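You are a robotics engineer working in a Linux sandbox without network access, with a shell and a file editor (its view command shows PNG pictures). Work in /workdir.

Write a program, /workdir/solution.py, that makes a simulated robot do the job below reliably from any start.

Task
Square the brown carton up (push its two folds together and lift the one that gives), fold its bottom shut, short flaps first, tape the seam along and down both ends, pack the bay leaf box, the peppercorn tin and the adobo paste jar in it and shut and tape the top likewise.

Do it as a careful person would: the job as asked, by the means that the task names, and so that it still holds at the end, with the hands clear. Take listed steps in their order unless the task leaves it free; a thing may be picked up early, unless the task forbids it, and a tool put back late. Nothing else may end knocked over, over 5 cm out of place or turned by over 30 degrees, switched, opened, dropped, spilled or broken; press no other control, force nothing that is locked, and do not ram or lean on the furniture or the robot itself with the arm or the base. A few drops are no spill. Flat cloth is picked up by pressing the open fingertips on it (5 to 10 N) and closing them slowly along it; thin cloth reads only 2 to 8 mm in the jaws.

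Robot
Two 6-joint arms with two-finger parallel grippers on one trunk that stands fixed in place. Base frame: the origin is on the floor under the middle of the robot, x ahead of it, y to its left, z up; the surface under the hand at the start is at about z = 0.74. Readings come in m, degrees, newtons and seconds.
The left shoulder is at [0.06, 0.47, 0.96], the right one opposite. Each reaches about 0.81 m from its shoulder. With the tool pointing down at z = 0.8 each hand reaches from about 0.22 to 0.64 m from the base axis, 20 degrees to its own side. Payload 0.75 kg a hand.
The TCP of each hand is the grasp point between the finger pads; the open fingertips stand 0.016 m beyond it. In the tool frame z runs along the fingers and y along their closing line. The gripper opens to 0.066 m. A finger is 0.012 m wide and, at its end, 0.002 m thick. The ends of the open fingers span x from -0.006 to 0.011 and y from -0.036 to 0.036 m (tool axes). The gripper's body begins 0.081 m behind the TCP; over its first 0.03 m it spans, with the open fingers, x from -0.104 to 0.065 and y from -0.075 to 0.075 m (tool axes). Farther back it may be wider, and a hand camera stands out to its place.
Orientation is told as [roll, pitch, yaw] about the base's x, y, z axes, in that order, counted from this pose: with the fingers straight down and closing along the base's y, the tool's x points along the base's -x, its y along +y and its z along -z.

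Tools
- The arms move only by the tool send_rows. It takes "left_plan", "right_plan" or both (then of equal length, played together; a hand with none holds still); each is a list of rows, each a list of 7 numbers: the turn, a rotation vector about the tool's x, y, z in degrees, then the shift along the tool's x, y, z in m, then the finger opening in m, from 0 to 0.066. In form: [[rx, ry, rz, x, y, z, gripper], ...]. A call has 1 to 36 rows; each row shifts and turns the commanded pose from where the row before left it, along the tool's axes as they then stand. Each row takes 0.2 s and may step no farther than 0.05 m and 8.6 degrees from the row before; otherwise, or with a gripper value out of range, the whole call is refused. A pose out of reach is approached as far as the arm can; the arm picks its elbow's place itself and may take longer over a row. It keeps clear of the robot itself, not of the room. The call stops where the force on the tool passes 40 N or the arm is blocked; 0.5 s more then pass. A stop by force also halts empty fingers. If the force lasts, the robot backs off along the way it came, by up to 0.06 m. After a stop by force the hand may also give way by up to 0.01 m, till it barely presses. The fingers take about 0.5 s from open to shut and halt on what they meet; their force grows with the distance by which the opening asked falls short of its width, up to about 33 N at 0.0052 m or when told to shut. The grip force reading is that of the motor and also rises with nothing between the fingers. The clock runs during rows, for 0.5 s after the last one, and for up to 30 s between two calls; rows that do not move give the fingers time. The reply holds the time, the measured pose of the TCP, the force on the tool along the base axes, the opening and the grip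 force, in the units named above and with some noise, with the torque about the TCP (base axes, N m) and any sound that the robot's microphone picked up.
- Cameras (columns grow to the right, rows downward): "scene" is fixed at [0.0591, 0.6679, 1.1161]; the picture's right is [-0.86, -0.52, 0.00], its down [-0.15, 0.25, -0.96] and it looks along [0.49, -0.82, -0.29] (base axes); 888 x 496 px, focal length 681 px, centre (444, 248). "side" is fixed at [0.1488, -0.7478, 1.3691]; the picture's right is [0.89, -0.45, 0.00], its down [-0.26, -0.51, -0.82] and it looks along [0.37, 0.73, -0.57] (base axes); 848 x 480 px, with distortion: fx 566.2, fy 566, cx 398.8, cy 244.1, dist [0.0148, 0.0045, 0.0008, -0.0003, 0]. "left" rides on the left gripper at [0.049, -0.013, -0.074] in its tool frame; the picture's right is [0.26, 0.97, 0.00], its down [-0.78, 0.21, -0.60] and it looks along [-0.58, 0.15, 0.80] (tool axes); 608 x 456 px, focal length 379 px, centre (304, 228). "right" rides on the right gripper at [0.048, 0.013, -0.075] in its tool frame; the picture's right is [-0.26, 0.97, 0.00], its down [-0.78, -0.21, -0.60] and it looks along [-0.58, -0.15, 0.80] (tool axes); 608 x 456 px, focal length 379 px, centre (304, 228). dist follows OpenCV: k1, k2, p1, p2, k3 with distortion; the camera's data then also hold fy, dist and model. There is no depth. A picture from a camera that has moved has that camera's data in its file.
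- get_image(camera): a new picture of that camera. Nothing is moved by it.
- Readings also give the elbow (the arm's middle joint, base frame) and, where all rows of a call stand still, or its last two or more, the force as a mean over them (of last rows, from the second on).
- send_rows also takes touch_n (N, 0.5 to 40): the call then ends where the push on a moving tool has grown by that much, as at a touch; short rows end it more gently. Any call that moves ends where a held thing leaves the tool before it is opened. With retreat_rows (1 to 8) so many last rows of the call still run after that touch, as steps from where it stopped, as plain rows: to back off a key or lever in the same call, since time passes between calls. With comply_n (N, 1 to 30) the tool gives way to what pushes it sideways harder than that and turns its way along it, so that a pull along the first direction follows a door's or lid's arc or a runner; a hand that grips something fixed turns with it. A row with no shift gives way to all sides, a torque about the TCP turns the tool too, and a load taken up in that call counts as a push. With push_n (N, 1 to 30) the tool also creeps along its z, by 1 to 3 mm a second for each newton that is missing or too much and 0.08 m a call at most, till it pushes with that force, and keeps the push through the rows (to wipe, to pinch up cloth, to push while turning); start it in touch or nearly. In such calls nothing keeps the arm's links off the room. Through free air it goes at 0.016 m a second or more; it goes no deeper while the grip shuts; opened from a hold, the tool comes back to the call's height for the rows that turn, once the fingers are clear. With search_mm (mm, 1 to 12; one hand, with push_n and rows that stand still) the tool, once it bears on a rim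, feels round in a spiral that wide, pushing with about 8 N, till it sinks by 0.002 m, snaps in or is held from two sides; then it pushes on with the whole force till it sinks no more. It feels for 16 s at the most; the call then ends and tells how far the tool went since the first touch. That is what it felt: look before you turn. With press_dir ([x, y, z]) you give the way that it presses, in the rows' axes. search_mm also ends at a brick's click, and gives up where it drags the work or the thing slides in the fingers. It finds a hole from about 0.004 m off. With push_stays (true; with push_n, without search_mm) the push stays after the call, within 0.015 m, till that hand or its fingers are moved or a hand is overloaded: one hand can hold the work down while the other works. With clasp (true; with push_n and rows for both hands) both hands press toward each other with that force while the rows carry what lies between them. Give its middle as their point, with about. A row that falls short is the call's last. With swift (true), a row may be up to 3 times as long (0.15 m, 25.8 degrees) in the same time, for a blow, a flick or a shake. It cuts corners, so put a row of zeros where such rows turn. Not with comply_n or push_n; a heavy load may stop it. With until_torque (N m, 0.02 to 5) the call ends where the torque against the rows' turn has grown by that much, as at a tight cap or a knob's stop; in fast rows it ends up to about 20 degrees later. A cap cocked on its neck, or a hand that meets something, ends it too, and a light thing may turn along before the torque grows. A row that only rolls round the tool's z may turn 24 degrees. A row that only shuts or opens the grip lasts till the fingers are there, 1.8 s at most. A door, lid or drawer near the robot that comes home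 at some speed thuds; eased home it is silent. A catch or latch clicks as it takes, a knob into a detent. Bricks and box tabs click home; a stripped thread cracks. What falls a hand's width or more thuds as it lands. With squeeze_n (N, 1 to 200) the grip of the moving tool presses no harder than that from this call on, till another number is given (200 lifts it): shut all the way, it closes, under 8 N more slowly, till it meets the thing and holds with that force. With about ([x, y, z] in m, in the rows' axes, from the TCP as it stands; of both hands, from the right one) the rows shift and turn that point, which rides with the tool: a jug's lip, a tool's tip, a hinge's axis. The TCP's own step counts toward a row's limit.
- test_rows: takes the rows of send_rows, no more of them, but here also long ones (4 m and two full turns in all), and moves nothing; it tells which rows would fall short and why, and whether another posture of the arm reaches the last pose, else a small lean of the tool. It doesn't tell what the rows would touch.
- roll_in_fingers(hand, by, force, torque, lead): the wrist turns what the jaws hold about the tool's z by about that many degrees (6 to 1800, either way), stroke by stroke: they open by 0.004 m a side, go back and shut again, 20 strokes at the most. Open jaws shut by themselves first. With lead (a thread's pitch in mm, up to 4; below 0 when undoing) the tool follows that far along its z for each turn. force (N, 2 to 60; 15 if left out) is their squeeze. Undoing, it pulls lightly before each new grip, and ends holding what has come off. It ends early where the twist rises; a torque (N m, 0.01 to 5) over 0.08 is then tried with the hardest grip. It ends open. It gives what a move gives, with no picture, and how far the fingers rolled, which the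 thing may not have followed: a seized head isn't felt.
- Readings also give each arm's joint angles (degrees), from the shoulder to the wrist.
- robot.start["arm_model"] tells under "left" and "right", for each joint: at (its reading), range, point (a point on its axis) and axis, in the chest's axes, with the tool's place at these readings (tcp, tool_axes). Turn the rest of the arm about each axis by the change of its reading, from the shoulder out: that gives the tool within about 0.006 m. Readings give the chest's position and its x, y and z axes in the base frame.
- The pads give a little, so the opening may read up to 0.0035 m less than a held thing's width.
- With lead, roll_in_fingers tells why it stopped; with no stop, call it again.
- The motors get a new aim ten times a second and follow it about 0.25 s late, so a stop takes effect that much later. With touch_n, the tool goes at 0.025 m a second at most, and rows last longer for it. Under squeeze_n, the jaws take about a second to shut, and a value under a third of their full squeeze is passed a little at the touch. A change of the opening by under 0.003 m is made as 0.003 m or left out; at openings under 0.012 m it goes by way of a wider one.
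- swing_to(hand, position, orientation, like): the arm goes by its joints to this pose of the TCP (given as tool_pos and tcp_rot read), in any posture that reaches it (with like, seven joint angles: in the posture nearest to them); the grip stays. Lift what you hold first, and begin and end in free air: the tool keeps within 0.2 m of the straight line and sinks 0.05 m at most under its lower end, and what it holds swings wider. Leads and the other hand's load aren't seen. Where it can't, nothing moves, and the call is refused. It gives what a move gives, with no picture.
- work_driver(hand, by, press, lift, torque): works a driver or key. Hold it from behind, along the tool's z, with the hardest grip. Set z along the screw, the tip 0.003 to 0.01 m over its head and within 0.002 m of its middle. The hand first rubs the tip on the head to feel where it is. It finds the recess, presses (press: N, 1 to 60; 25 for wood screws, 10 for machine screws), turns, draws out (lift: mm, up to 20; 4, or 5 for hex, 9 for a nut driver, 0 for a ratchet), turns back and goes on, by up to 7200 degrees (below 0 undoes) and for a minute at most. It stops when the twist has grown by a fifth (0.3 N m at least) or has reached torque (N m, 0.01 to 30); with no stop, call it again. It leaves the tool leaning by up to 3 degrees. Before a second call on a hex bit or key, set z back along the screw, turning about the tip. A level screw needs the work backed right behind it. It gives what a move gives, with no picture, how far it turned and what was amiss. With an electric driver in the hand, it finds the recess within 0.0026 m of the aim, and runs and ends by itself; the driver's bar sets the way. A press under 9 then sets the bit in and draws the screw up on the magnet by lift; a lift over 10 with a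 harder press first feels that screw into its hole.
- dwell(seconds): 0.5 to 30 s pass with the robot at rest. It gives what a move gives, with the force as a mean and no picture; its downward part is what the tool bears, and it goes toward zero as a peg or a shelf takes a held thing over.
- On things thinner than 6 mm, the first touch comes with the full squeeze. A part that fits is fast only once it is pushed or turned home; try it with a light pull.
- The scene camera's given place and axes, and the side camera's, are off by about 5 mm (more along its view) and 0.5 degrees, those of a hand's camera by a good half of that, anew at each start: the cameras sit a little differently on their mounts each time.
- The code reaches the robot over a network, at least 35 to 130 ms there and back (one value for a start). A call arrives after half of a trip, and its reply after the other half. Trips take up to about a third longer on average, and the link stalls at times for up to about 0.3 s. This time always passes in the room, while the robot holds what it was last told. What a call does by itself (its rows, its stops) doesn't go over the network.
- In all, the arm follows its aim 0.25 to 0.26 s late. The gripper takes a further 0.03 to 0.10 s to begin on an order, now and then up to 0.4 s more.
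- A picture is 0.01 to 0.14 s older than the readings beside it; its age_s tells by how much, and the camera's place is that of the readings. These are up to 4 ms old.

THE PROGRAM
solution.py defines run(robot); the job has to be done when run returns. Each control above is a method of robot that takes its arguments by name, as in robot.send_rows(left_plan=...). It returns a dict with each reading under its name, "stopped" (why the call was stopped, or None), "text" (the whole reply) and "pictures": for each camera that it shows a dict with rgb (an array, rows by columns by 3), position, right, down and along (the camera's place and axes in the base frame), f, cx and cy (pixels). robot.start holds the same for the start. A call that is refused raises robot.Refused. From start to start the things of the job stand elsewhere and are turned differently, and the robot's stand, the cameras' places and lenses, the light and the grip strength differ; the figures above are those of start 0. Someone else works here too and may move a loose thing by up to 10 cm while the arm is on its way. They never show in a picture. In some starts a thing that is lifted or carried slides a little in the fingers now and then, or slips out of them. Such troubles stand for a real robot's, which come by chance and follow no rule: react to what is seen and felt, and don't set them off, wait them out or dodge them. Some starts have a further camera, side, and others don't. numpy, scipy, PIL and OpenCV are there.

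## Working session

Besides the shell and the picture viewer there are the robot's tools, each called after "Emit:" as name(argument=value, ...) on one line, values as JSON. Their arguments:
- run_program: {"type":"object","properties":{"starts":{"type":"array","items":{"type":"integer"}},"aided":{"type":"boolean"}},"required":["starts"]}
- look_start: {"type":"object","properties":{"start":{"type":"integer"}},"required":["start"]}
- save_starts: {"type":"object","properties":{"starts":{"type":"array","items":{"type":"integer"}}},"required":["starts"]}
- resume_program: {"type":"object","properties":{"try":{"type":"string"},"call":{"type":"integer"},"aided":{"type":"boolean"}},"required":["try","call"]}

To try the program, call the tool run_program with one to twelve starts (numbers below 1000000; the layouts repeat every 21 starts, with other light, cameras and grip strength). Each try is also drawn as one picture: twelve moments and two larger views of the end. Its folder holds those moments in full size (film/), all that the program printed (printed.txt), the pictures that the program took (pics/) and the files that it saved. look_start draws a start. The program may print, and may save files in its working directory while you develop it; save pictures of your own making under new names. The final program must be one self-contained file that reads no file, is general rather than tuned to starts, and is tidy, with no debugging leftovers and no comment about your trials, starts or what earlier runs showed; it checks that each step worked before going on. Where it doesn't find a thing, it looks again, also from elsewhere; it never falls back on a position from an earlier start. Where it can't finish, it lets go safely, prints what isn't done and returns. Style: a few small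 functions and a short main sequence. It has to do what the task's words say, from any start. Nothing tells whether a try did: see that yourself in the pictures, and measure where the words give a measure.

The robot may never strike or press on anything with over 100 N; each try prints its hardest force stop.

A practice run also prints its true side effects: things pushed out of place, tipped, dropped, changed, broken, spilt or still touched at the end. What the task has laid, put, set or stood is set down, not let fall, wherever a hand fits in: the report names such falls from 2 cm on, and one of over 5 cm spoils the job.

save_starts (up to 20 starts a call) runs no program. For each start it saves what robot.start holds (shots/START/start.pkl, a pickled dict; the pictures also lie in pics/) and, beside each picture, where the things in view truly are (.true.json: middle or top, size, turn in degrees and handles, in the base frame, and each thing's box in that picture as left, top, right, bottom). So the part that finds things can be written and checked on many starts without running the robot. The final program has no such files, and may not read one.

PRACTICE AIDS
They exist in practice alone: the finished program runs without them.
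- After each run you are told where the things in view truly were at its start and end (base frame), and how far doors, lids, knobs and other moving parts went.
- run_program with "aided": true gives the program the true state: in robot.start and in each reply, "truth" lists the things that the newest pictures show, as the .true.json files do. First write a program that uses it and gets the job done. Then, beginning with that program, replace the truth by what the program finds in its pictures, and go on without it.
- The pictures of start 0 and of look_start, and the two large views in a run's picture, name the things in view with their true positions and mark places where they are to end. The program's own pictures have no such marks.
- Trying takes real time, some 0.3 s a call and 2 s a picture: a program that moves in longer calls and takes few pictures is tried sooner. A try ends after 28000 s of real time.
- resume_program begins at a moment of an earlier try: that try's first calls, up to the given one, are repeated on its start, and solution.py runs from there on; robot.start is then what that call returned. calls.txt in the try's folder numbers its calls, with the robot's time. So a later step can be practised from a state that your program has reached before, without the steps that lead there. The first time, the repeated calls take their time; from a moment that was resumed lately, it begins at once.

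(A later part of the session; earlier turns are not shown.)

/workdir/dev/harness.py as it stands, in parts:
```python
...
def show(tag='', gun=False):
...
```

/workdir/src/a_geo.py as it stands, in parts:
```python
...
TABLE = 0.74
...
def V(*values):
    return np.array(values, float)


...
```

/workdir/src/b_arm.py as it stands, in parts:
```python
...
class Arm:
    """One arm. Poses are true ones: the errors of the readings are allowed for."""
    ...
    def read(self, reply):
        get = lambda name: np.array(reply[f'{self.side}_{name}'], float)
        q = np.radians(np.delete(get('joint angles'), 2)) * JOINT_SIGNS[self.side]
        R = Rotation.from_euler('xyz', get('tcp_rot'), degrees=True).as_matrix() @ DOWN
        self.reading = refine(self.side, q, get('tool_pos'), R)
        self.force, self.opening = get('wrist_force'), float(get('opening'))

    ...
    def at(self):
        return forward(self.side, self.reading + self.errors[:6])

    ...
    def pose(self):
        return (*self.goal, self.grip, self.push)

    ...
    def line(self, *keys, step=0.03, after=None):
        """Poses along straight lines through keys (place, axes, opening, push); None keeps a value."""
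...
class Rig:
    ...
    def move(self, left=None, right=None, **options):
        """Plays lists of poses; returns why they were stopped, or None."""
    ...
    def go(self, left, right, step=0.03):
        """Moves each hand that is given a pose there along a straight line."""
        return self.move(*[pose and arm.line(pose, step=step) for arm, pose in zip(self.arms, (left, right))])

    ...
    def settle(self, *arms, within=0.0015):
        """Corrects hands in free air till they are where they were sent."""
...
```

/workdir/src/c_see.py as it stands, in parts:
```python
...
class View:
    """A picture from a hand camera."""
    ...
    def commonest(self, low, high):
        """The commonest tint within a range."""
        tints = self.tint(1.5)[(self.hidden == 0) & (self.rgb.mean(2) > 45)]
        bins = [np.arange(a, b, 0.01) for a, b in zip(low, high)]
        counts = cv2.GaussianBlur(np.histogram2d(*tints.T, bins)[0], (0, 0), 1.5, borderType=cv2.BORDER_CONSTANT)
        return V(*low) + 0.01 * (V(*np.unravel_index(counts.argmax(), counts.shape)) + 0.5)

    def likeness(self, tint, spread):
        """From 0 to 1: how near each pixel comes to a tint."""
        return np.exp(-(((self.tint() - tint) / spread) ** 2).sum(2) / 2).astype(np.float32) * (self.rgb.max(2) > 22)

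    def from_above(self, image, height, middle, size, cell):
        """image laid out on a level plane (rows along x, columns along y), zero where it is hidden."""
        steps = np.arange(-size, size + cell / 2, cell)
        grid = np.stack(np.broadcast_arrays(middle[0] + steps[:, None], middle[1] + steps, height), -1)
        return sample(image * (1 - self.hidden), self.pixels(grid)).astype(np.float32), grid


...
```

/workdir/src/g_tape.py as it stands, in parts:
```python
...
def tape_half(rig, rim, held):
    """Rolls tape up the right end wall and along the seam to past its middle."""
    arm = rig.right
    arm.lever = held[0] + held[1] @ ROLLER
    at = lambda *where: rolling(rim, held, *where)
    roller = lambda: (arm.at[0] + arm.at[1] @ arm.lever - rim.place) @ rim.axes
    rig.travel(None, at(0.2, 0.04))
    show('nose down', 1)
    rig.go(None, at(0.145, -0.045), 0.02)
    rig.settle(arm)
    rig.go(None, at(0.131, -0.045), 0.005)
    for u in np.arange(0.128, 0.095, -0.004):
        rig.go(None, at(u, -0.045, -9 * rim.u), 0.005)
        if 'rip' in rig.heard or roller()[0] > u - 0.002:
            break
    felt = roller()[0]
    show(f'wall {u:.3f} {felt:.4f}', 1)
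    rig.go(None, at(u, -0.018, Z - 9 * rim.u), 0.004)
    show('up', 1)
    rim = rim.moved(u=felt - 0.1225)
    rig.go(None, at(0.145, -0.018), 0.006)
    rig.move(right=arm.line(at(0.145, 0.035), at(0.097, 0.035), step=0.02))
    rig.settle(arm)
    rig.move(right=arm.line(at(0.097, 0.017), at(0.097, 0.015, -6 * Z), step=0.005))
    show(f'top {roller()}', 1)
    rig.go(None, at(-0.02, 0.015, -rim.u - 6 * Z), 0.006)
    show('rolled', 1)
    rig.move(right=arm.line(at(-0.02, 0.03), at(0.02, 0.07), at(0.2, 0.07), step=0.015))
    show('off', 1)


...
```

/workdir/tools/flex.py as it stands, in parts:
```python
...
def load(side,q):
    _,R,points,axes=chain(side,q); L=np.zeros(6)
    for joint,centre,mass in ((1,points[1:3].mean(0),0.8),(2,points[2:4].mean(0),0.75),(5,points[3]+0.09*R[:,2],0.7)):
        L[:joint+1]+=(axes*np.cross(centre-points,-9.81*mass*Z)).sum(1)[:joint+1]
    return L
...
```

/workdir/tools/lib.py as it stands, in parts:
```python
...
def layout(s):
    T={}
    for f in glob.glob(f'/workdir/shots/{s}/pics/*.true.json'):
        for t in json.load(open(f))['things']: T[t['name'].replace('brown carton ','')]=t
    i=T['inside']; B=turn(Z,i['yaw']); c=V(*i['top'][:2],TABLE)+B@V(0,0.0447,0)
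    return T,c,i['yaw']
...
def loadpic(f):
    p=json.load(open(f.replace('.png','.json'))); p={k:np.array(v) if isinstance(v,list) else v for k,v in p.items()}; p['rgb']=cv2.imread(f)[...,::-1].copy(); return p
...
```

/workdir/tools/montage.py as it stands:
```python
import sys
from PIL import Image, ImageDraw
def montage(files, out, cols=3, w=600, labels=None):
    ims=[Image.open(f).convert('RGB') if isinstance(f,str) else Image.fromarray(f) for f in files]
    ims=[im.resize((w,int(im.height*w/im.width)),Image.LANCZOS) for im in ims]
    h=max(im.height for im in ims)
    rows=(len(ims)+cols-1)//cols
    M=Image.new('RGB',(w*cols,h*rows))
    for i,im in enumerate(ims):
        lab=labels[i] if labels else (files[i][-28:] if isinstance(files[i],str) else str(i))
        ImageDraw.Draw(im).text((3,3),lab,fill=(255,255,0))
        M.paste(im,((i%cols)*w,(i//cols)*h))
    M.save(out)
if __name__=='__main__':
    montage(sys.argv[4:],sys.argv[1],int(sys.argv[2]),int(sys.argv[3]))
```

View /workdir/view/a.png

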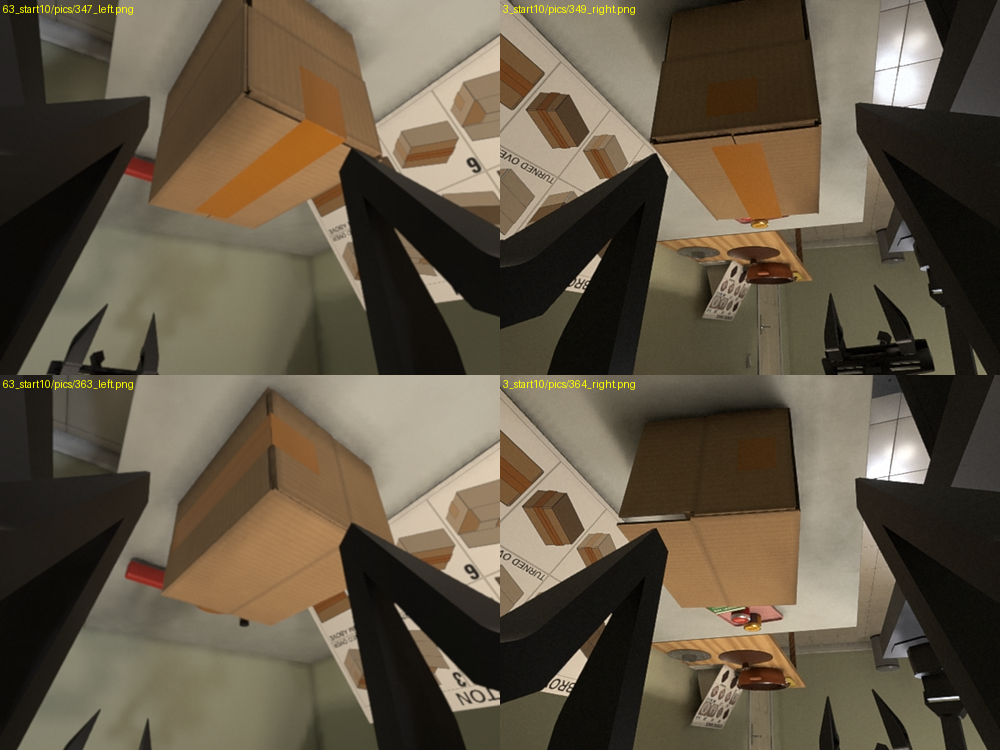

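```bash
cd /workdir; python3 - <<'E'
s=open('src/g_tape.py').read()
a=s.index("    rig.go(None, at(0.145, -0.045), 0.02)"); b=s.index("    rig.go(None, at(-0.02, 0.015")
s=s[:a]+'''    rig.go(None, at(0.145, -0.034), 0.02)
    rig.settle(arm)
    rig.go(None, at(0.131, -0.034), 0.005)
    for u in (0.122, 0.117, 0.112):
        rig.go(None, at(u, -0.034, -9 * rim.u), 0.005)
        if 'rip' in rig.heard:
            break
    show(f'wall {u:.3f} {roller()}', 1)
    rig.go(None, at(u, -0.008, Z - 9 * rim.u), 0.004)
    show('up', 1)
    rig.go(None, at(0.138, -0.008), 0.006)
    rig.move(right=arm.line(at(0.136, 0.033), at(0.093, 0.033), step=0.02))
    rig.settle(arm)
    rig.move(right=arm.line(at(0.093, 0.021), at(0.093, 0.02, -6 * Z), step=0.005))
    show(f'top {roller()}', 1)
'''+s[b:]
s=s.replace("at(-0.02, 0.015,","at(-0.02, 0.02,").replace("at(-0.02, 0.03)","at(-0.02, 0.036)")
open('src/g_tape.py','w').write(s)
E
cat tools/plotlay.py | head -30; python3 - <<'E'
exec(open('/workdir/tools/lib.py').read())
for s in range(21):
    T,c,yaw=layout(s); f=lambda n:'(%.3f %.3f)'%tuple(T[n]['centre'][:2]) if n in T else '?'
    print(s,'bay',f('bay leaf box'),T.get('bay leaf box',{}).get('yaw'),'tin',f('peppercorn tin'),'jar',f('adobo paste jar'),'tray',T.get('pink tray',{}).get('yaw'),'gun',f('red tape gun'))
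print(T['bay leaf box'],T['peppercorn tin'],T['adobo paste jar'])
E
```

```text
exec(open('/workdir/tools/lib.py').read())
def things(s):
    T,c,yaw=layout(s)
    for f in glob.glob('/workdir/runs/*/log.pkl'):
        if int(f.split('start')[1].split('/')[0].split('_')[0])%21==s:
            try: L=pickle.load(open(f,'rb'))
            except Exception: continue
            if isinstance(L,list) and L and isinstance(L[0],dict) and 'rep' in L[0]:
                for e in L[:30]:
                    for t in e['rep'].get('truth',[]): T.setdefault(t['name'].replace('brown carton ',''),t)
    return T,c,yaw
if __name__=='__main__':
  ims=[]
  for s in range(21):
    T,c,yaw=things(s); im=np.full((215,400,3),255,np.uint8); k=300
    P=lambda p:(int(200-(p[1]+0.1)*k),int(215-(p[0]-0.1)*k))
    def box(c,yaw,a,b,col):
        B=turn(Z,yaw); cv2.polylines(im,[np.array([P(V(*c[:2],0)+B@V(i*a/2,j*b/2,0)) for i,j in((1,1),(1,-1),(-1,-1),(-1,1))])],True,col,1)
    for x in (.2,.3,.4,.5,.6,.7): cv2.line(im,P((x,1)),P((x,-1)),(225,225,225))
    for y in np.arange(-.7,.6,.1): cv2.line(im,P((0,y)),P((1,y)),(225,225,225) if abs(y)>.01 else (120,120,120))
    box(c+turn(Z,yaw)@V(.075,0,0),yaw,.37,.254,(0,90,160)); box(c,yaw,.22,.101,(0,90,160))
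    for n,t in T.items():
        if 'centre' in t and 'size' in t and not n.endswith(('flap','wall','carton','inside')):
            box(t['centre'],t['yaw'],*t['size'][:2],(0,0,255) if 'gun' in n else (200,0,200) if 'tray' in n else (0,0,0))
    for y in (.47,-.47): cv2.circle(im,P((.06,y)),int(.59*k),(0,180,0))
    cv2.putText(im,str(s),(3,15),0,.55,(0,0,0)); cv2.rectangle(im,(0,0),(399,214),(0,0,0)); ims.append(im)
    print(s,[n for n in T if not n.endswith(('flap','wall','carton','inside')) and n not in('bay leaf box','peppercorn tin','adobo paste jar','pink tray','leaflet','red tape gun')], [n for n in ('pink tray','leaflet','red tape gun') if n not in T])
  ims+= [ims[0]*0+255]*3
  cv2.imwrite('/workdir/view/a.png',np.vstack([np.hstack(ims[i:i+4]) for i in range(0,24,4)]))
0 bay (0.592 0.153) -111.0 tin (0.519 0.186) jar (0.446 0.219) tray -115.0 gun ?
1 bay (0.541 0.039) -163.0 tin (0.523 0.117) jar (0.506 0.196) tray None gun ?
2 bay (0.560 0.325) -39.0 tin (0.505 0.267) jar (0.450 0.209) tray -43.0 gun ?
3 bay (0.567 0.053) -121.0 tin (0.501 0.099) jar (0.435 0.144) tray -125.0 gun ?
4 bay (0.541 0.069) -149.0 tin (0.505 0.140) jar (0.468 0.211) tray -153.0 gun ?
5 bay (0.334 0.192) 59.0 tin (0.399 0.146) jar (0.465 0.100) tray None gun ?
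6 bay (0.381 0.252) 76.0 tin (0.457 0.227) jar (0.533 0.201) tray 72.0 gun (0.425 -0.502)
7 bay (0.582 0.125) -79.0 tin (0.502 0.115) jar (0.423 0.104) tray -83.0 gun ?
8 bay (0.371 0.211) 16.0 tin (0.387 0.133) jar (0.403 0.055) tray 12.0 gun ?
9 bay (0.448 0.020) 112.0 tin (0.524 0.044) jar (0.600 0.068) tray 108.0 gun ?
10 bay (0.579 0.196) -166.0 tin (0.565 0.275) jar (0.550 0.353) tray -170.0 gun ?
11 bay (0.469 0.128) 79.0 tin (0.546 0.107) jar (0.623 0.086) tray 75.0 gun ?
12 bay (0.560 0.159) -58.0 tin (0.489 0.121) jar (0.419 0.083) tray None gun ?
13 bay (0.533 0.188) -1.0 tin (0.526 0.108) jar (0.519 0.028) tray None gun ?
14 bay (0.304 0.048) 105.0 tin (0.382 0.063) jar (0.461 0.078) tray 101.0 gun (0.408 -0.549)
15 bay (0.511 0.006) -178.0 tin (0.515 0.086) jar (0.518 0.166) tray 178.0 gun ?
16 bay (0.492 0.084) -115.0 tin (0.422 0.122) jar (0.352 0.161) tray -119.0 gun ?
17 bay (0.367 0.028) -171.0 tin (0.360 0.108) jar (0.353 0.187) tray -175.0 gun (0.346 -0.594)
18 bay (0.356 0.173) 80.0 tin (0.433 0.154) jar (0.511 0.134) tray 76.0 gun ?
19 bay (0.670 0.122) -72.0 tin (0.593 0.102) jar (0.515 0.083) tray None gun (0.502 -0.632)
20 bay (0.645 0.182) -82.0 tin (0.565 0.176) jar (0.486 0.170) tray None gun ?
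{'name': 'bay leaf box', 'centre': [0.645, 0.182, 0.762], 'size': [0.09, 0.05, 0.036], 'yaw': -82.0, 'tilt': 0, 'foot_top_z': [0.744, 0.78]} {'name': 'peppercorn tin', 'centre': [0.565, 0.176, 0.764], 'size': [0.053, 0.053, 0.041], 'yaw': -86.0, 'tilt': 0, 'foot_top_z': [0.744, 0.785]} {'name': 'adobo paste jar', 'centre': [0.486, 0.17, 0.764], 'size': [0.053, 0.053, 0.041], 'yaw': -86.0, 'tilt': 0, 'foot_top_z': [0.744, 0.785]}
```

```bash
cd /workdir; cat >> tools/lib.py <<'E'
def views_of(run, errors=None, upto=10**6):
    """Hand-camera views of a run: (call, View, truth so far)."""
    d=glob.glob(f'/workdir/runs/{run}')[0]; log=pickle.load(open(d+'/log.pkl','rb')); fs=[f for f in sorted(glob.glob(d+'/pics/*.png')) if '/000_' not in f]
    n=sum(e['name']=='get_image' for e in log); fs=fs[len(fs)-n:]; k=0; T={}; out=[]
    if errors is None and glob.glob(d+'/ck_*.pkl'): errors={s:a['errors'] for s,a in pickle.load(open(glob.glob(d+'/ck_*.pkl')[0],'rb'))['arms'].items()}
    for e in log:
        for t in e['rep'].get('truth',[]): T[t['name'].replace('brown carton ','')]=dict(t,call=e['call'])
        if e['name']=='get_image':
            side=e['kw']['camera']; f=fs[k]; k+=1
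            if side not in('left','right') or e['call']>upto: continue
            assert side in f,(f,side)
            A=Arm.__new__(Arm); A.__dict__.update(e['arms'][side]); A.errors=errors[side] if errors else A.errors
            v=View(A,loadpic(f)); v.file=f; out.append((e['call'],v,dict(T)))
    return out
E
cat > /tmp/t.py <<'E'
exec(open('/workdir/tools/lib.py').read())
ims=[]
for s in (10,16,18,20,26,27,31,48,5,52,6,8):
    W=views_of(f'008_start{s}',upto=27); acc=0; n=0; out=[]
    for c,v,T in W:
        t=v.commonest((-0.12,-0.05),(0.2,0.3)); out.append(t)
        p,g=v.from_above(v.likeness(t,V(0.03,0.045)),TABLE,V(0.45,-0.12),0.65,0.005); q,_=v.from_above(np.ones_like(v.hidden),TABLE,V(0.45,-0.12),0.65,0.005)
        ok=((g-v.pose[0])@v.pose[1][:,2]>0.05); acc=acc+(p>0.4)*ok; n=n+(q>0.9)*ok
    print(s,np.round(np.median(out[:6],0),2),np.round(np.median(out[6:],0),2),np.round(np.std(out[:6],0),3),np.round(np.std(out[6:],0),3))
    im=np.stack([np.clip(n*40,0,120)*(acc==0),np.clip(acc*85,0,255),np.clip(acc*85,0,255)],-1).astype(np.uint8)[215:65:-1,::-1].copy()
    for x in (0.2,0.3,0.4,0.5,0.6,0.7): cv2.line(im,(0,int(215-(x+0.2)/0.005)),(260,int(215-(x+0.2)/0.005)),(255,0,0),1)
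    for y in (-0.6,-0.3,0,0.3): cv2.line(im,(int(130-(y+0.12)/0.005),0),(int(130-(y+0.12)/0.005),150),(255,0,0),1)
    im=cv2.resize(im,None,fx=1.5,fy=1.5); cv2.putText(im,str(s),(3,15),0,.55,(0,0,255)); ims.append(im)
cv2.imwrite('view/a.png',np.vstack([np.hstack(ims[i:i+3]) for i in range(0,12,3)]))
E
python3 /tmp/t.py
```

```text
10 [0.06 0.14] [0.06 0.12] [0.004 0.004] [0.004 0.004]
16 [0.06 0.15] [0.04 0.12] [0.004 0.   ] [0.007 0.004]
18 [0.06 0.16] [0.05 0.12] [0.005 0.008] [0.005 0.004]
20 [0.08 0.16] [0.09 0.16] [0.005 0.008] [0.005 0.007]
26 [0.09 0.15] [0.09 0.18] [0.004 0.004] [0.004 0.005]
27 [0.05 0.12] [0.08 0.15] [0.005 0.006] [0.005 0.005]
31 [0.11 0.13] [0.06 0.12] [0.006 0.007] [0.004 0.007]
48 [-0.   0.1] [0.02 0.1 ] [0.    0.005] [0.007 0.007]
5 [0.09 0.12] [0.11 0.15] [0.005 0.005] [0.005 0.   ]
52 [0.15 0.14] [0.1  0.09] [0.004 0.007] [0.004 0.007]
6 [0.06 0.11] [0.06 0.1 ] [0.004 0.005] [0.006 0.004]
8 [0.06 0.16] [0.12 0.16] [0.006 0.011] [0.006 0.005]
```

View /workdir/view/a.png

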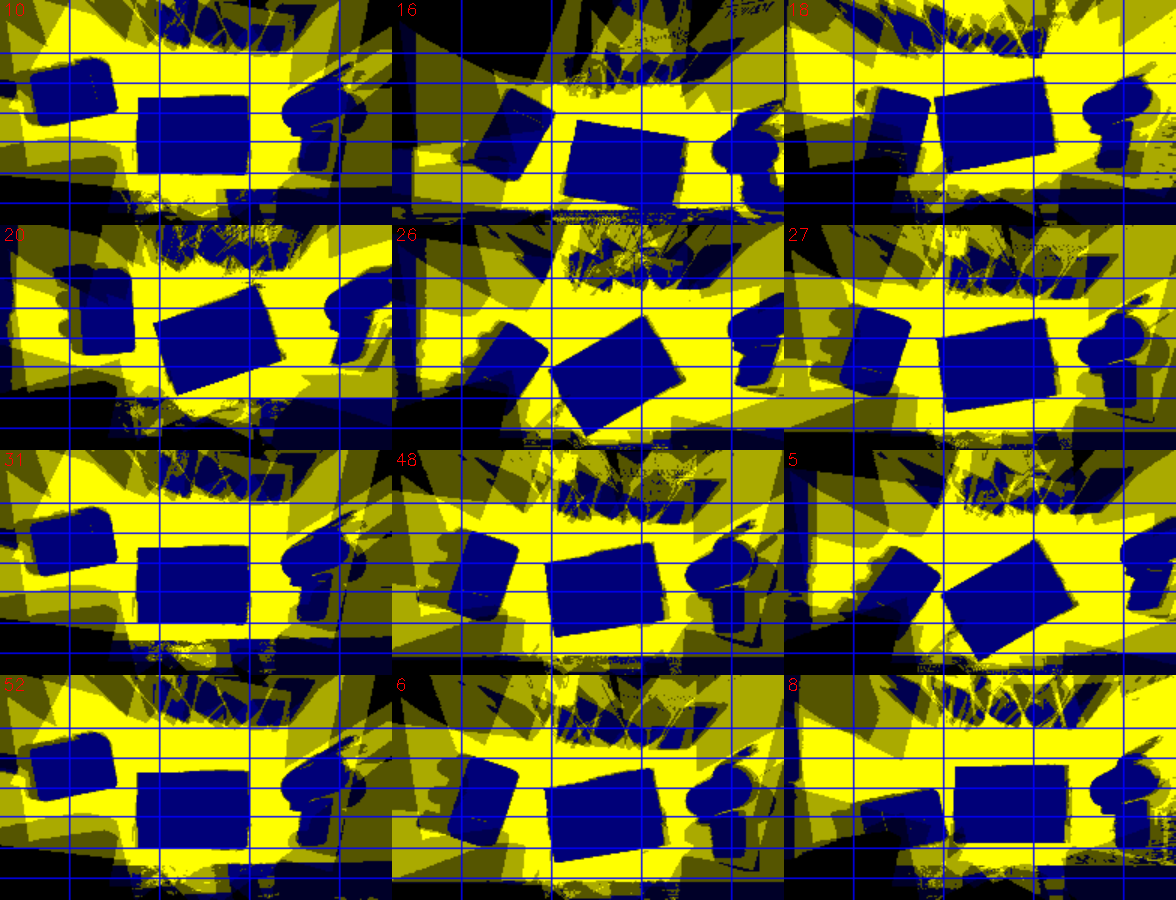

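```bash
cd /workdir && ls && wc -l src/*.py dev/harness.py dev/f0.py dev/e20.py tools/*.py && cat src/a_geo.py
```

```text
calib1.pkl
dev
last
lg
mk.sh
old
pics
runs
shots
solution.py
src
start0
tools
view
  167 src/a_geo.py
  201 src/b_arm.py
  192 src/c_see.py
   43 src/d_survey.py
  143 src/e_carton.py
  135 src/f_flaps.py
   91 src/g_tape.py
   66 dev/harness.py
   33 dev/f0.py
   28 dev/e20.py
   62 tools/calib1.py
   35 tools/calib2.py
   26 tools/calib3.py
   19 tools/calib4.py
   32 tools/common.py
    8 tools/crop.py
   50 tools/dry.py
   38 tools/flex.py
   13 tools/flex2.py
   25 tools/flex3.py
   18 tools/gunreach.py
   24 tools/lagfit.py
   30 tools/lagfit2.py
    8 tools/layouts.py
   46 tools/lib.py
   15 tools/montage.py
   45 tools/pickviews.py
   29 tools/plotlay.py
   12 tools/roller.py
   21 tools/servo1.py
   15 tools/stiff.py
 1670 total
import math

import cv2
import numpy as np
from scipy.ndimage import map_coordinates
from scipy.optimize import least_squares
from scipy.spatial.transform import Rotation

X, Y, Z = np.eye(3)
NONE = np.zeros(3)
TABLE = 0.74
OPEN = 0.066


class Trouble(Exception):
    """A step cannot be finished."""


# ---------------------------------------------------------------- geometry

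def V(*values):
    return np.array(values, float)


def unit(v):
    return np.asarray(v, float) / np.linalg.norm(v)


def spin(vector):
    """Rotation matrix of a rotation vector in radians."""
    return Rotation.from_rotvec(vector).as_matrix()


def turn(axis, degrees):
    return spin(unit(axis) * math.radians(degrees))


def rotvec(R):
    return Rotation.from_matrix(R).as_rotvec()


def angle_between(A, B):
    return math.degrees(math.acos(min(1, max(-1, (np.sum(A * B) - 1) / 2))))


def frame(z, x):
    """Axes whose z is given and whose x is as near to the given one as can be."""
    z = unit(z)
    x = unit(x - z * (x @ z))
    return np.column_stack([x, np.cross(z, x), z])


def rx(a):
    c, s = math.cos(a), math.sin(a)
    return np.array([[1, 0, 0], [0, c, -s], [0, s, c]])


def ry(a):
    c, s = math.cos(a), math.sin(a)
    return np.array([[c, 0, s], [0, 1, 0], [-s, 0, c]])


def rz(a):
    c, s = math.cos(a), math.sin(a)
    return np.array([[c, -s, 0], [s, c, 0], [0, 0, 1]])


def sind(degrees):
    return math.sin(math.radians(degrees))


def cosd(degrees):
    return math.cos(math.radians(degrees))


class Site:
    """A level frame. On the carton, u runs along its length to the right and v away from the robot."""

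    def __init__(self, place, yaw):
        self.place, self.yaw, self.axes = np.array(place, float), float(yaw), rz(math.radians(yaw))
        self.u, self.v = self.axes.T[:2]

    def at(self, u, v, z=0):
        return self.place + self.axes @ V(u, v, z)

    def moved(self, u=0, v=0, z=0, yaw=0):
        return Site(self.at(u, v, z), self.yaw + yaw)

    def toward(self, other, share):
        return Site(self.place + (other.place - self.place) * share, self.yaw + (other.yaw - self.yaw) * share)


# ---------------------------------------------------------------- kinematics

DOWN = np.diag([-1.0, 1.0, -1.0])
SHOULDER = {'left': V(0.06, 0.47, 0.96), 'right': V(0.06, -0.47, 0.96)}
JOINT_SIGNS = {'left': V(-1, 1, 1, -1, 1, -1), 'right': V(1, 1, 1, 1, 1, 1)}
JOINT_MIN = np.radians([-172, -102, 4, -170, -102, -170])
JOINT_MAX = np.radians([172, 68, 175, 170, 123, 170])
STIFFNESS = V(80, 160, 280, 85, 250, 13)
UPPER_ARM, FOREARM, HAND = V(0.06, 0, 0.3), 0.3, 0.1997
FLANGE = np.array([[0, 0, 1.0], [0, 1, 0], [-1, 0, 0]])


def chain(side, q):
    """The tool's place and axes, and a point on each joint's axis with its direction."""
    R1 = rz(q[0])
    R3 = R1 @ ry(q[1] + q[2] - math.pi / 2)
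    R4 = R3 @ rx(q[3])
    R6 = R4 @ ry(q[4]) @ rx(q[5])
    shoulder = SHOULDER[side]
    elbow = shoulder + R1 @ ry(q[1]) @ UPPER_ARM
    wrist = elbow + R3[:, 0] * FOREARM
    points = np.array([shoulder, shoulder, elbow, wrist, wrist, wrist])
    axes = np.array([Z, R1[:, 1], R1[:, 1], R3[:, 0], R4[:, 1], R6[:, 0]])
    return wrist + R6[:, 0] * HAND, R6 @ FLANGE, points, axes


def pointing(azimuth, tilt, roll=0):
    """Tool axes: tilted from straight down toward an azimuth, then rolled about the fingers."""
    return turn(Z, azimuth) @ turn(Y, -tilt) @ DOWN @ turn(Z, roll)


def forward(side, q):
    return chain(side, q)[:2]


def jacobian(side, q):
    p, _, points, axes = chain(side, q)
    return np.vstack([np.cross(axes, p - points).T, axes.T])


def inverse(side, p, R, near=None):
    """Joint angles for a pose, with the wrist bent the way nearest to near; None out of reach."""
    d = p - R[:, 2] * HAND - SHOULDER[side]
    span, upper = np.linalg.norm(d), np.linalg.norm(UPPER_ARM)
    if not 0.1 < span < upper + FOREARM - 0.004:
        return None
    crank = math.atan2(UPPER_ARM[0], UPPER_ARM[2])
    rise = math.acos((upper ** 2 + span ** 2 - FOREARM ** 2) / (2 * upper * span))
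    bend = math.acos((span ** 2 - upper ** 2 - FOREARM ** 2) / (2 * upper * FOREARM))
    arm = [math.atan2(d[1], d[0]), math.atan2(math.hypot(d[0], d[1]), d[2]) - rise - crank, bend + crank]
    M = (rz(arm[0]) @ ry(arm[1] + arm[2] - math.pi / 2)).T @ R @ FLANGE.T
    ways = [V(*arm, math.atan2(s * M[1, 0], -s * M[2, 0]), s * math.acos(min(1, max(-1, M[0, 0]))),
              math.atan2(s * M[0, 1], s * M[0, 2])) for s in (1, -1)]
    q = ways[0] if near is None else min(ways, key=lambda way: np.abs(way - near).sum())
    return q if np.all(q > JOINT_MIN) and np.all(q < JOINT_MAX) else None


def refine(side, q, p, R):
    """Joint angles close to q that agree with a finely measured pose."""
    p0, R0 = forward(side, q)
    J = jacobian(side, q) * V(1, 1, 1, 0.1, 0.1, 0.1)[:, None]
    return q + np.linalg.solve(J.T @ J + 1e-4 * np.eye(6), J.T @ np.r_[p - p0, 0.1 * rotvec(R @ R0.T)])


def lag(side, q, way):
    """How far the soft joints stay behind their aim: sag under the links' weight, and friction."""
    _, R, points, axes = chain(side, q)
    load = np.zeros(6)
    for joint, centre, mass in ((1, points[1:3].mean(0), 0.8), (2, points[2:4].mean(0), 0.75),
                                (5, points[3] + 0.09 * R[:, 2], 0.7)):
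        load[:joint + 1] += (axes * np.cross(centre - points, -9.81 * mass * Z)).sum(1)[:joint + 1]
    friction = V(0.1, 0.25 + 0.085 * abs(load[1]), 0.45, 0.33, 0.3, 0.25)
    return np.radians(V(0, 0.13, 0.1, 0.4, 0.35, 0) * load - way * friction)
```

```bash
cd /workdir && cat src/b_arm.py
```

```text
# ---------------------------------------------------------------- arms

TIP = V(0.002, 0, 0.016)
EASY_WRIST = V(0, 0, 1.5, 0, 1.5, 0)


def with_tip(point, axes, grip=0, push=NONE, tip=TIP):
    """The pose (place, axes, opening, push) that has a point of the fingers at a point of the room."""
    return point - axes @ tip, axes, grip, push


def raised(pose, height):
    return pose[0] + Z * height, pose[1], pose[2], NONE


class Arm:
    """One arm. Poses are true ones: the errors of the readings are allowed for."""

    def __init__(self, side, reply):
        self.side = side
        self.errors = np.zeros(12)      # joint offsets, then shift and turn of the camera on its mount
        self.way = np.zeros(6)          # the direction in which each joint last moved
        self.trim = np.zeros(6)         # how much each joint was measured to lag beyond the model
        self.grip, self.push = OPEN, np.zeros(3)
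        self.load = (0.0, np.zeros(3))  # mass in the hand, and its centre in the tool's frame
        self.lever = np.zeros(3)        # where the push acts, in the tool's frame
        self.read(reply)
        self.aim = (forward(side, self.reading)[0] + V(0.001, 0, 0.0055), DOWN)
        self.target = self.reading.copy()

    def read(self, reply):
        get = lambda name: np.array(reply[f'{self.side}_{name}'], float)
        q = np.radians(np.delete(get('joint angles'), 2)) * JOINT_SIGNS[self.side]
        R = Rotation.from_euler('xyz', get('tcp_rot'), degrees=True).as_matrix() @ DOWN
        self.reading = refine(self.side, q, get('tool_pos'), R)
        self.force, self.opening = get('wrist_force'), float(get('opening'))

    @property
    def at(self):
        return forward(self.side, self.reading + self.errors[:6])

    @property
    def goal(self):
        return forward(self.side, self.target + self.errors[:6])

    @property
    def pose(self):
        return (*self.goal, self.grip, self.push)

    def solve(self, p, R, near=None):
        q = inverse(self.side, p, R, self.target + self.errors[:6] if near is None else near)
        if q is None:
            raise Trouble(f'the {self.side} hand cannot reach {np.round(p, 3)}')
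        return q

    def strain(self):
        """How far the soft joints give under the hand's push and load."""
        weight, R = 9.81 * self.load[0] * Z, self.goal[1]
        wrench = np.r_[self.push + weight, np.cross(R @ self.load[1], weight) + np.cross(R @ self.lever, self.push)]
        return jacobian(self.side, self.target).T @ wrench / STIFFNESS

    def command(self):
        return forward(self.side, self.target - lag(self.side, self.target, self.way) - self.trim + self.strain())

    def row(self, p, R, grip, push):
        """The row that takes the commanded pose to where it must be for the hand to push so at p, R."""
        q = self.solve(p, R) - self.errors[:6]
        self.way = np.clip(self.way + (q - self.target) / math.radians(0.4), -1, 1)
        self.target, self.grip, self.push = q, grip, push
        (p, R), (p0, R0) = self.command(), self.aim
        twist, shift = np.degrees(rotvec(R0.T @ R)), R0.T @ (p - p0)
        twist *= min(1, 8.5 / (np.linalg.norm(twist) + 1e-9))
        shift *= min(1, 0.049 / (np.linalg.norm(shift) + 1e-9))
        self.aim = (p0 + R0 @ shift, R0 @ spin(np.radians(twist)))
        return [float(value) for value in (*twist, *shift, grip)]

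    def shortfall(self):
        """The further push that would bring the hand to its goal against a steady resistance."""
        J = jacobian(self.side, self.target)[:3]
        return np.linalg.solve(J / STIFFNESS @ J.T, self.goal[0] - self.at[0])

    def halted(self):
        """After a stop the commanded pose is the measured one."""
        self.target, self.push = self.reading.copy(), np.zeros(3)
        self.trim[:] = 0
        self.aim = self.command()

    def line(self, *keys, step=0.03, after=None):
        """Poses along straight lines through keys (place, axes, opening, push); None keeps a value."""
        poses = list(after or [])
        for key in keys:
            p0, R0, _, f0 = last = poses[-1] if poses else self.pose
            p1, R1, grip, f1 = (old if new is None else new for new, old in zip((*key, None, None, None), last))
            twist = rotvec(R0.T @ R1)
            n = math.ceil(max(np.linalg.norm(p1 - p0) / step, angle_between(R0, R1) / 6.5,
                              np.linalg.norm(f1 - f0) / 4, 1) - 1e-6)
            poses += [(p0 + (p1 - p0) * t, R0 @ spin(twist * t), grip, f0 + (f1 - f0) * t)
                      for t in np.arange(1, n + 1) / n]
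        return poses

    def swing(self, p, R, grip, near):
        """Poses along an even move of the joints; where the wrist passes through straight, it moves alone."""
        first, last = self.target + self.errors[:6], self.solve(p, R, near)
        keys = [first, last]
        if first[4] * last[4] < 0:
            straight = first + (last - first) * first[4] / (first[4] - last[4])
            keys[1:1] = [straight + np.eye(6)[4] * np.clip(q[4], -0.23, 0.15) for q in (first, last)]
        poses = []
        for q0, q1 in zip(keys, keys[1:]):
            fine = [forward(self.side, q0 + (q1 - q0) * t) for t in np.linspace(0, 1, 21)]
            pace = max(max(np.linalg.norm(a[0] - b[0]) / 0.035, angle_between(a[1], b[1]) / 7)
                       for a, b in zip(fine, fine[1:]))
            n = max(1, math.ceil(pace * 20), math.ceil(np.abs(q1 - q0).max() / 0.2))
            poses += [(*forward(self.side, q0 + (q1 - q0) * i / n), grip, NONE) for i in range(1, n + 1)]
        return poses


class Rig:
    """Both arms and their cameras."""

    def __init__(self, robot):
        self.robot = robot
        self.arms = self.left, self.right = Arm('left', robot.start), Arm('right', robot.start)
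        self.heard = ''

    def move(self, left=None, right=None, **options):
        """Plays lists of poses; returns why they were stopped, or None."""
        paths = {arm: path for arm, path in ((self.left, left), (self.right, right)) if path}
        count = max(map(len, paths.values()))
        for first in range(0, count, 36):
            rows = range(first, min(count, first + 36))
            plans = {arm.side + '_plan': [arm.row(*path[min(i, len(path) - 1)]) for i in rows]
                     for arm, path in paths.items()}
            reply = self.robot.send_rows(**plans, **options)
            self.left.read(reply)
            self.right.read(reply)
            self.heard = reply.get('heard', '')
            if reply['stopped']:
                for arm in paths:
                    arm.halted()
                return reply['stopped']
        return None

    def go(self, left, right, step=0.03):
        """Moves each hand that is given a pose there along a straight line."""
        return self.move(*[pose and arm.line(pose, step=step) for arm, pose in zip(self.arms, (left, right))])

    def travel(self, left, right, near=(EASY_WRIST, EASY_WRIST)):
        """Swings each hand that is given a pose there through free air, and sees that it arrives."""
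        paths = [pose and arm.swing(*pose[:3], like) for arm, pose, like in zip(self.arms, (left, right), near)]
        if self.move(*paths):
            raise Trouble('a hand met something on its way')
        for arm, path in zip(self.arms, paths):
            if path and (np.abs(arm.reading - arm.target).max() > 0.2 or np.linalg.norm(arm.at[0] - arm.goal[0]) > 0.02):
                say('    REPOSTURE', arm.side, np.degrees(arm.reading - arm.target).round())
                arm.aim = p, R = arm.command()
                arm.read(self.robot.swing_to(
                    hand=arm.side, position=p.tolist(),
                    orientation=Rotation.from_matrix(R @ DOWN).as_euler('xyz', degrees=True).tolist(),
                    like=np.insert(np.degrees(arm.target * JOINT_SIGNS[arm.side]), 2, 0).tolist()))

    def follow(self, stages, firmness=(V(1, 1, 1), V(1, 1, 1))):
        """Takes both hands through pairs of poses, and adapts their push to what resists them."""
        extras = np.zeros((2, 3))
        for poses in stages:
            for _ in range(3):
                self.go(*[pose and (*pose[:3], pose[3] + extra) for pose, extra in zip(poses, extras)], 0.007)
                misses = [0]
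                for arm, pose, extra, firm in zip(self.arms, poses, extras, firmness):
                    if pose:
                        extra += 0.5 * firm * arm.shortfall()
                        extra *= min(1, 9 / (np.linalg.norm(extra) + 1e-9))
                        misses.append(np.linalg.norm(firm * (arm.goal[0] - arm.at[0])))
                show('follow ' + str(extras.round().astype(int).tolist()))
                if max(misses) < 0.005:
                    break

    def wait(self, seconds):
        reply = self.robot.dwell(seconds=seconds)
        for arm in self.arms:
            arm.read(reply)

    def settle(self, *arms, within=0.0015):
        """Corrects hands in free air till they are where they were sent."""
        for _ in range(3):
            again = {}
            for arm in arms:
                if np.linalg.norm(arm.goal[0] - arm.at[0]) > within:
                    miss = arm.reading - arm.target
                    wrong = np.abs(miss) > np.radians([0.08, 0.08, 0.08, 0.3, 0.15, 0.6])
                    arm.trim += miss * wrong
                    arm.way[wrong] = -np.sign(miss[wrong])
                    again[arm.side] = [arm.pose]
            if not again:
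                break
            self.move(**again)

    def look(self, arm):
        return View(arm, self.robot.get_image(camera=arm.side)['pictures'][arm.side])
```

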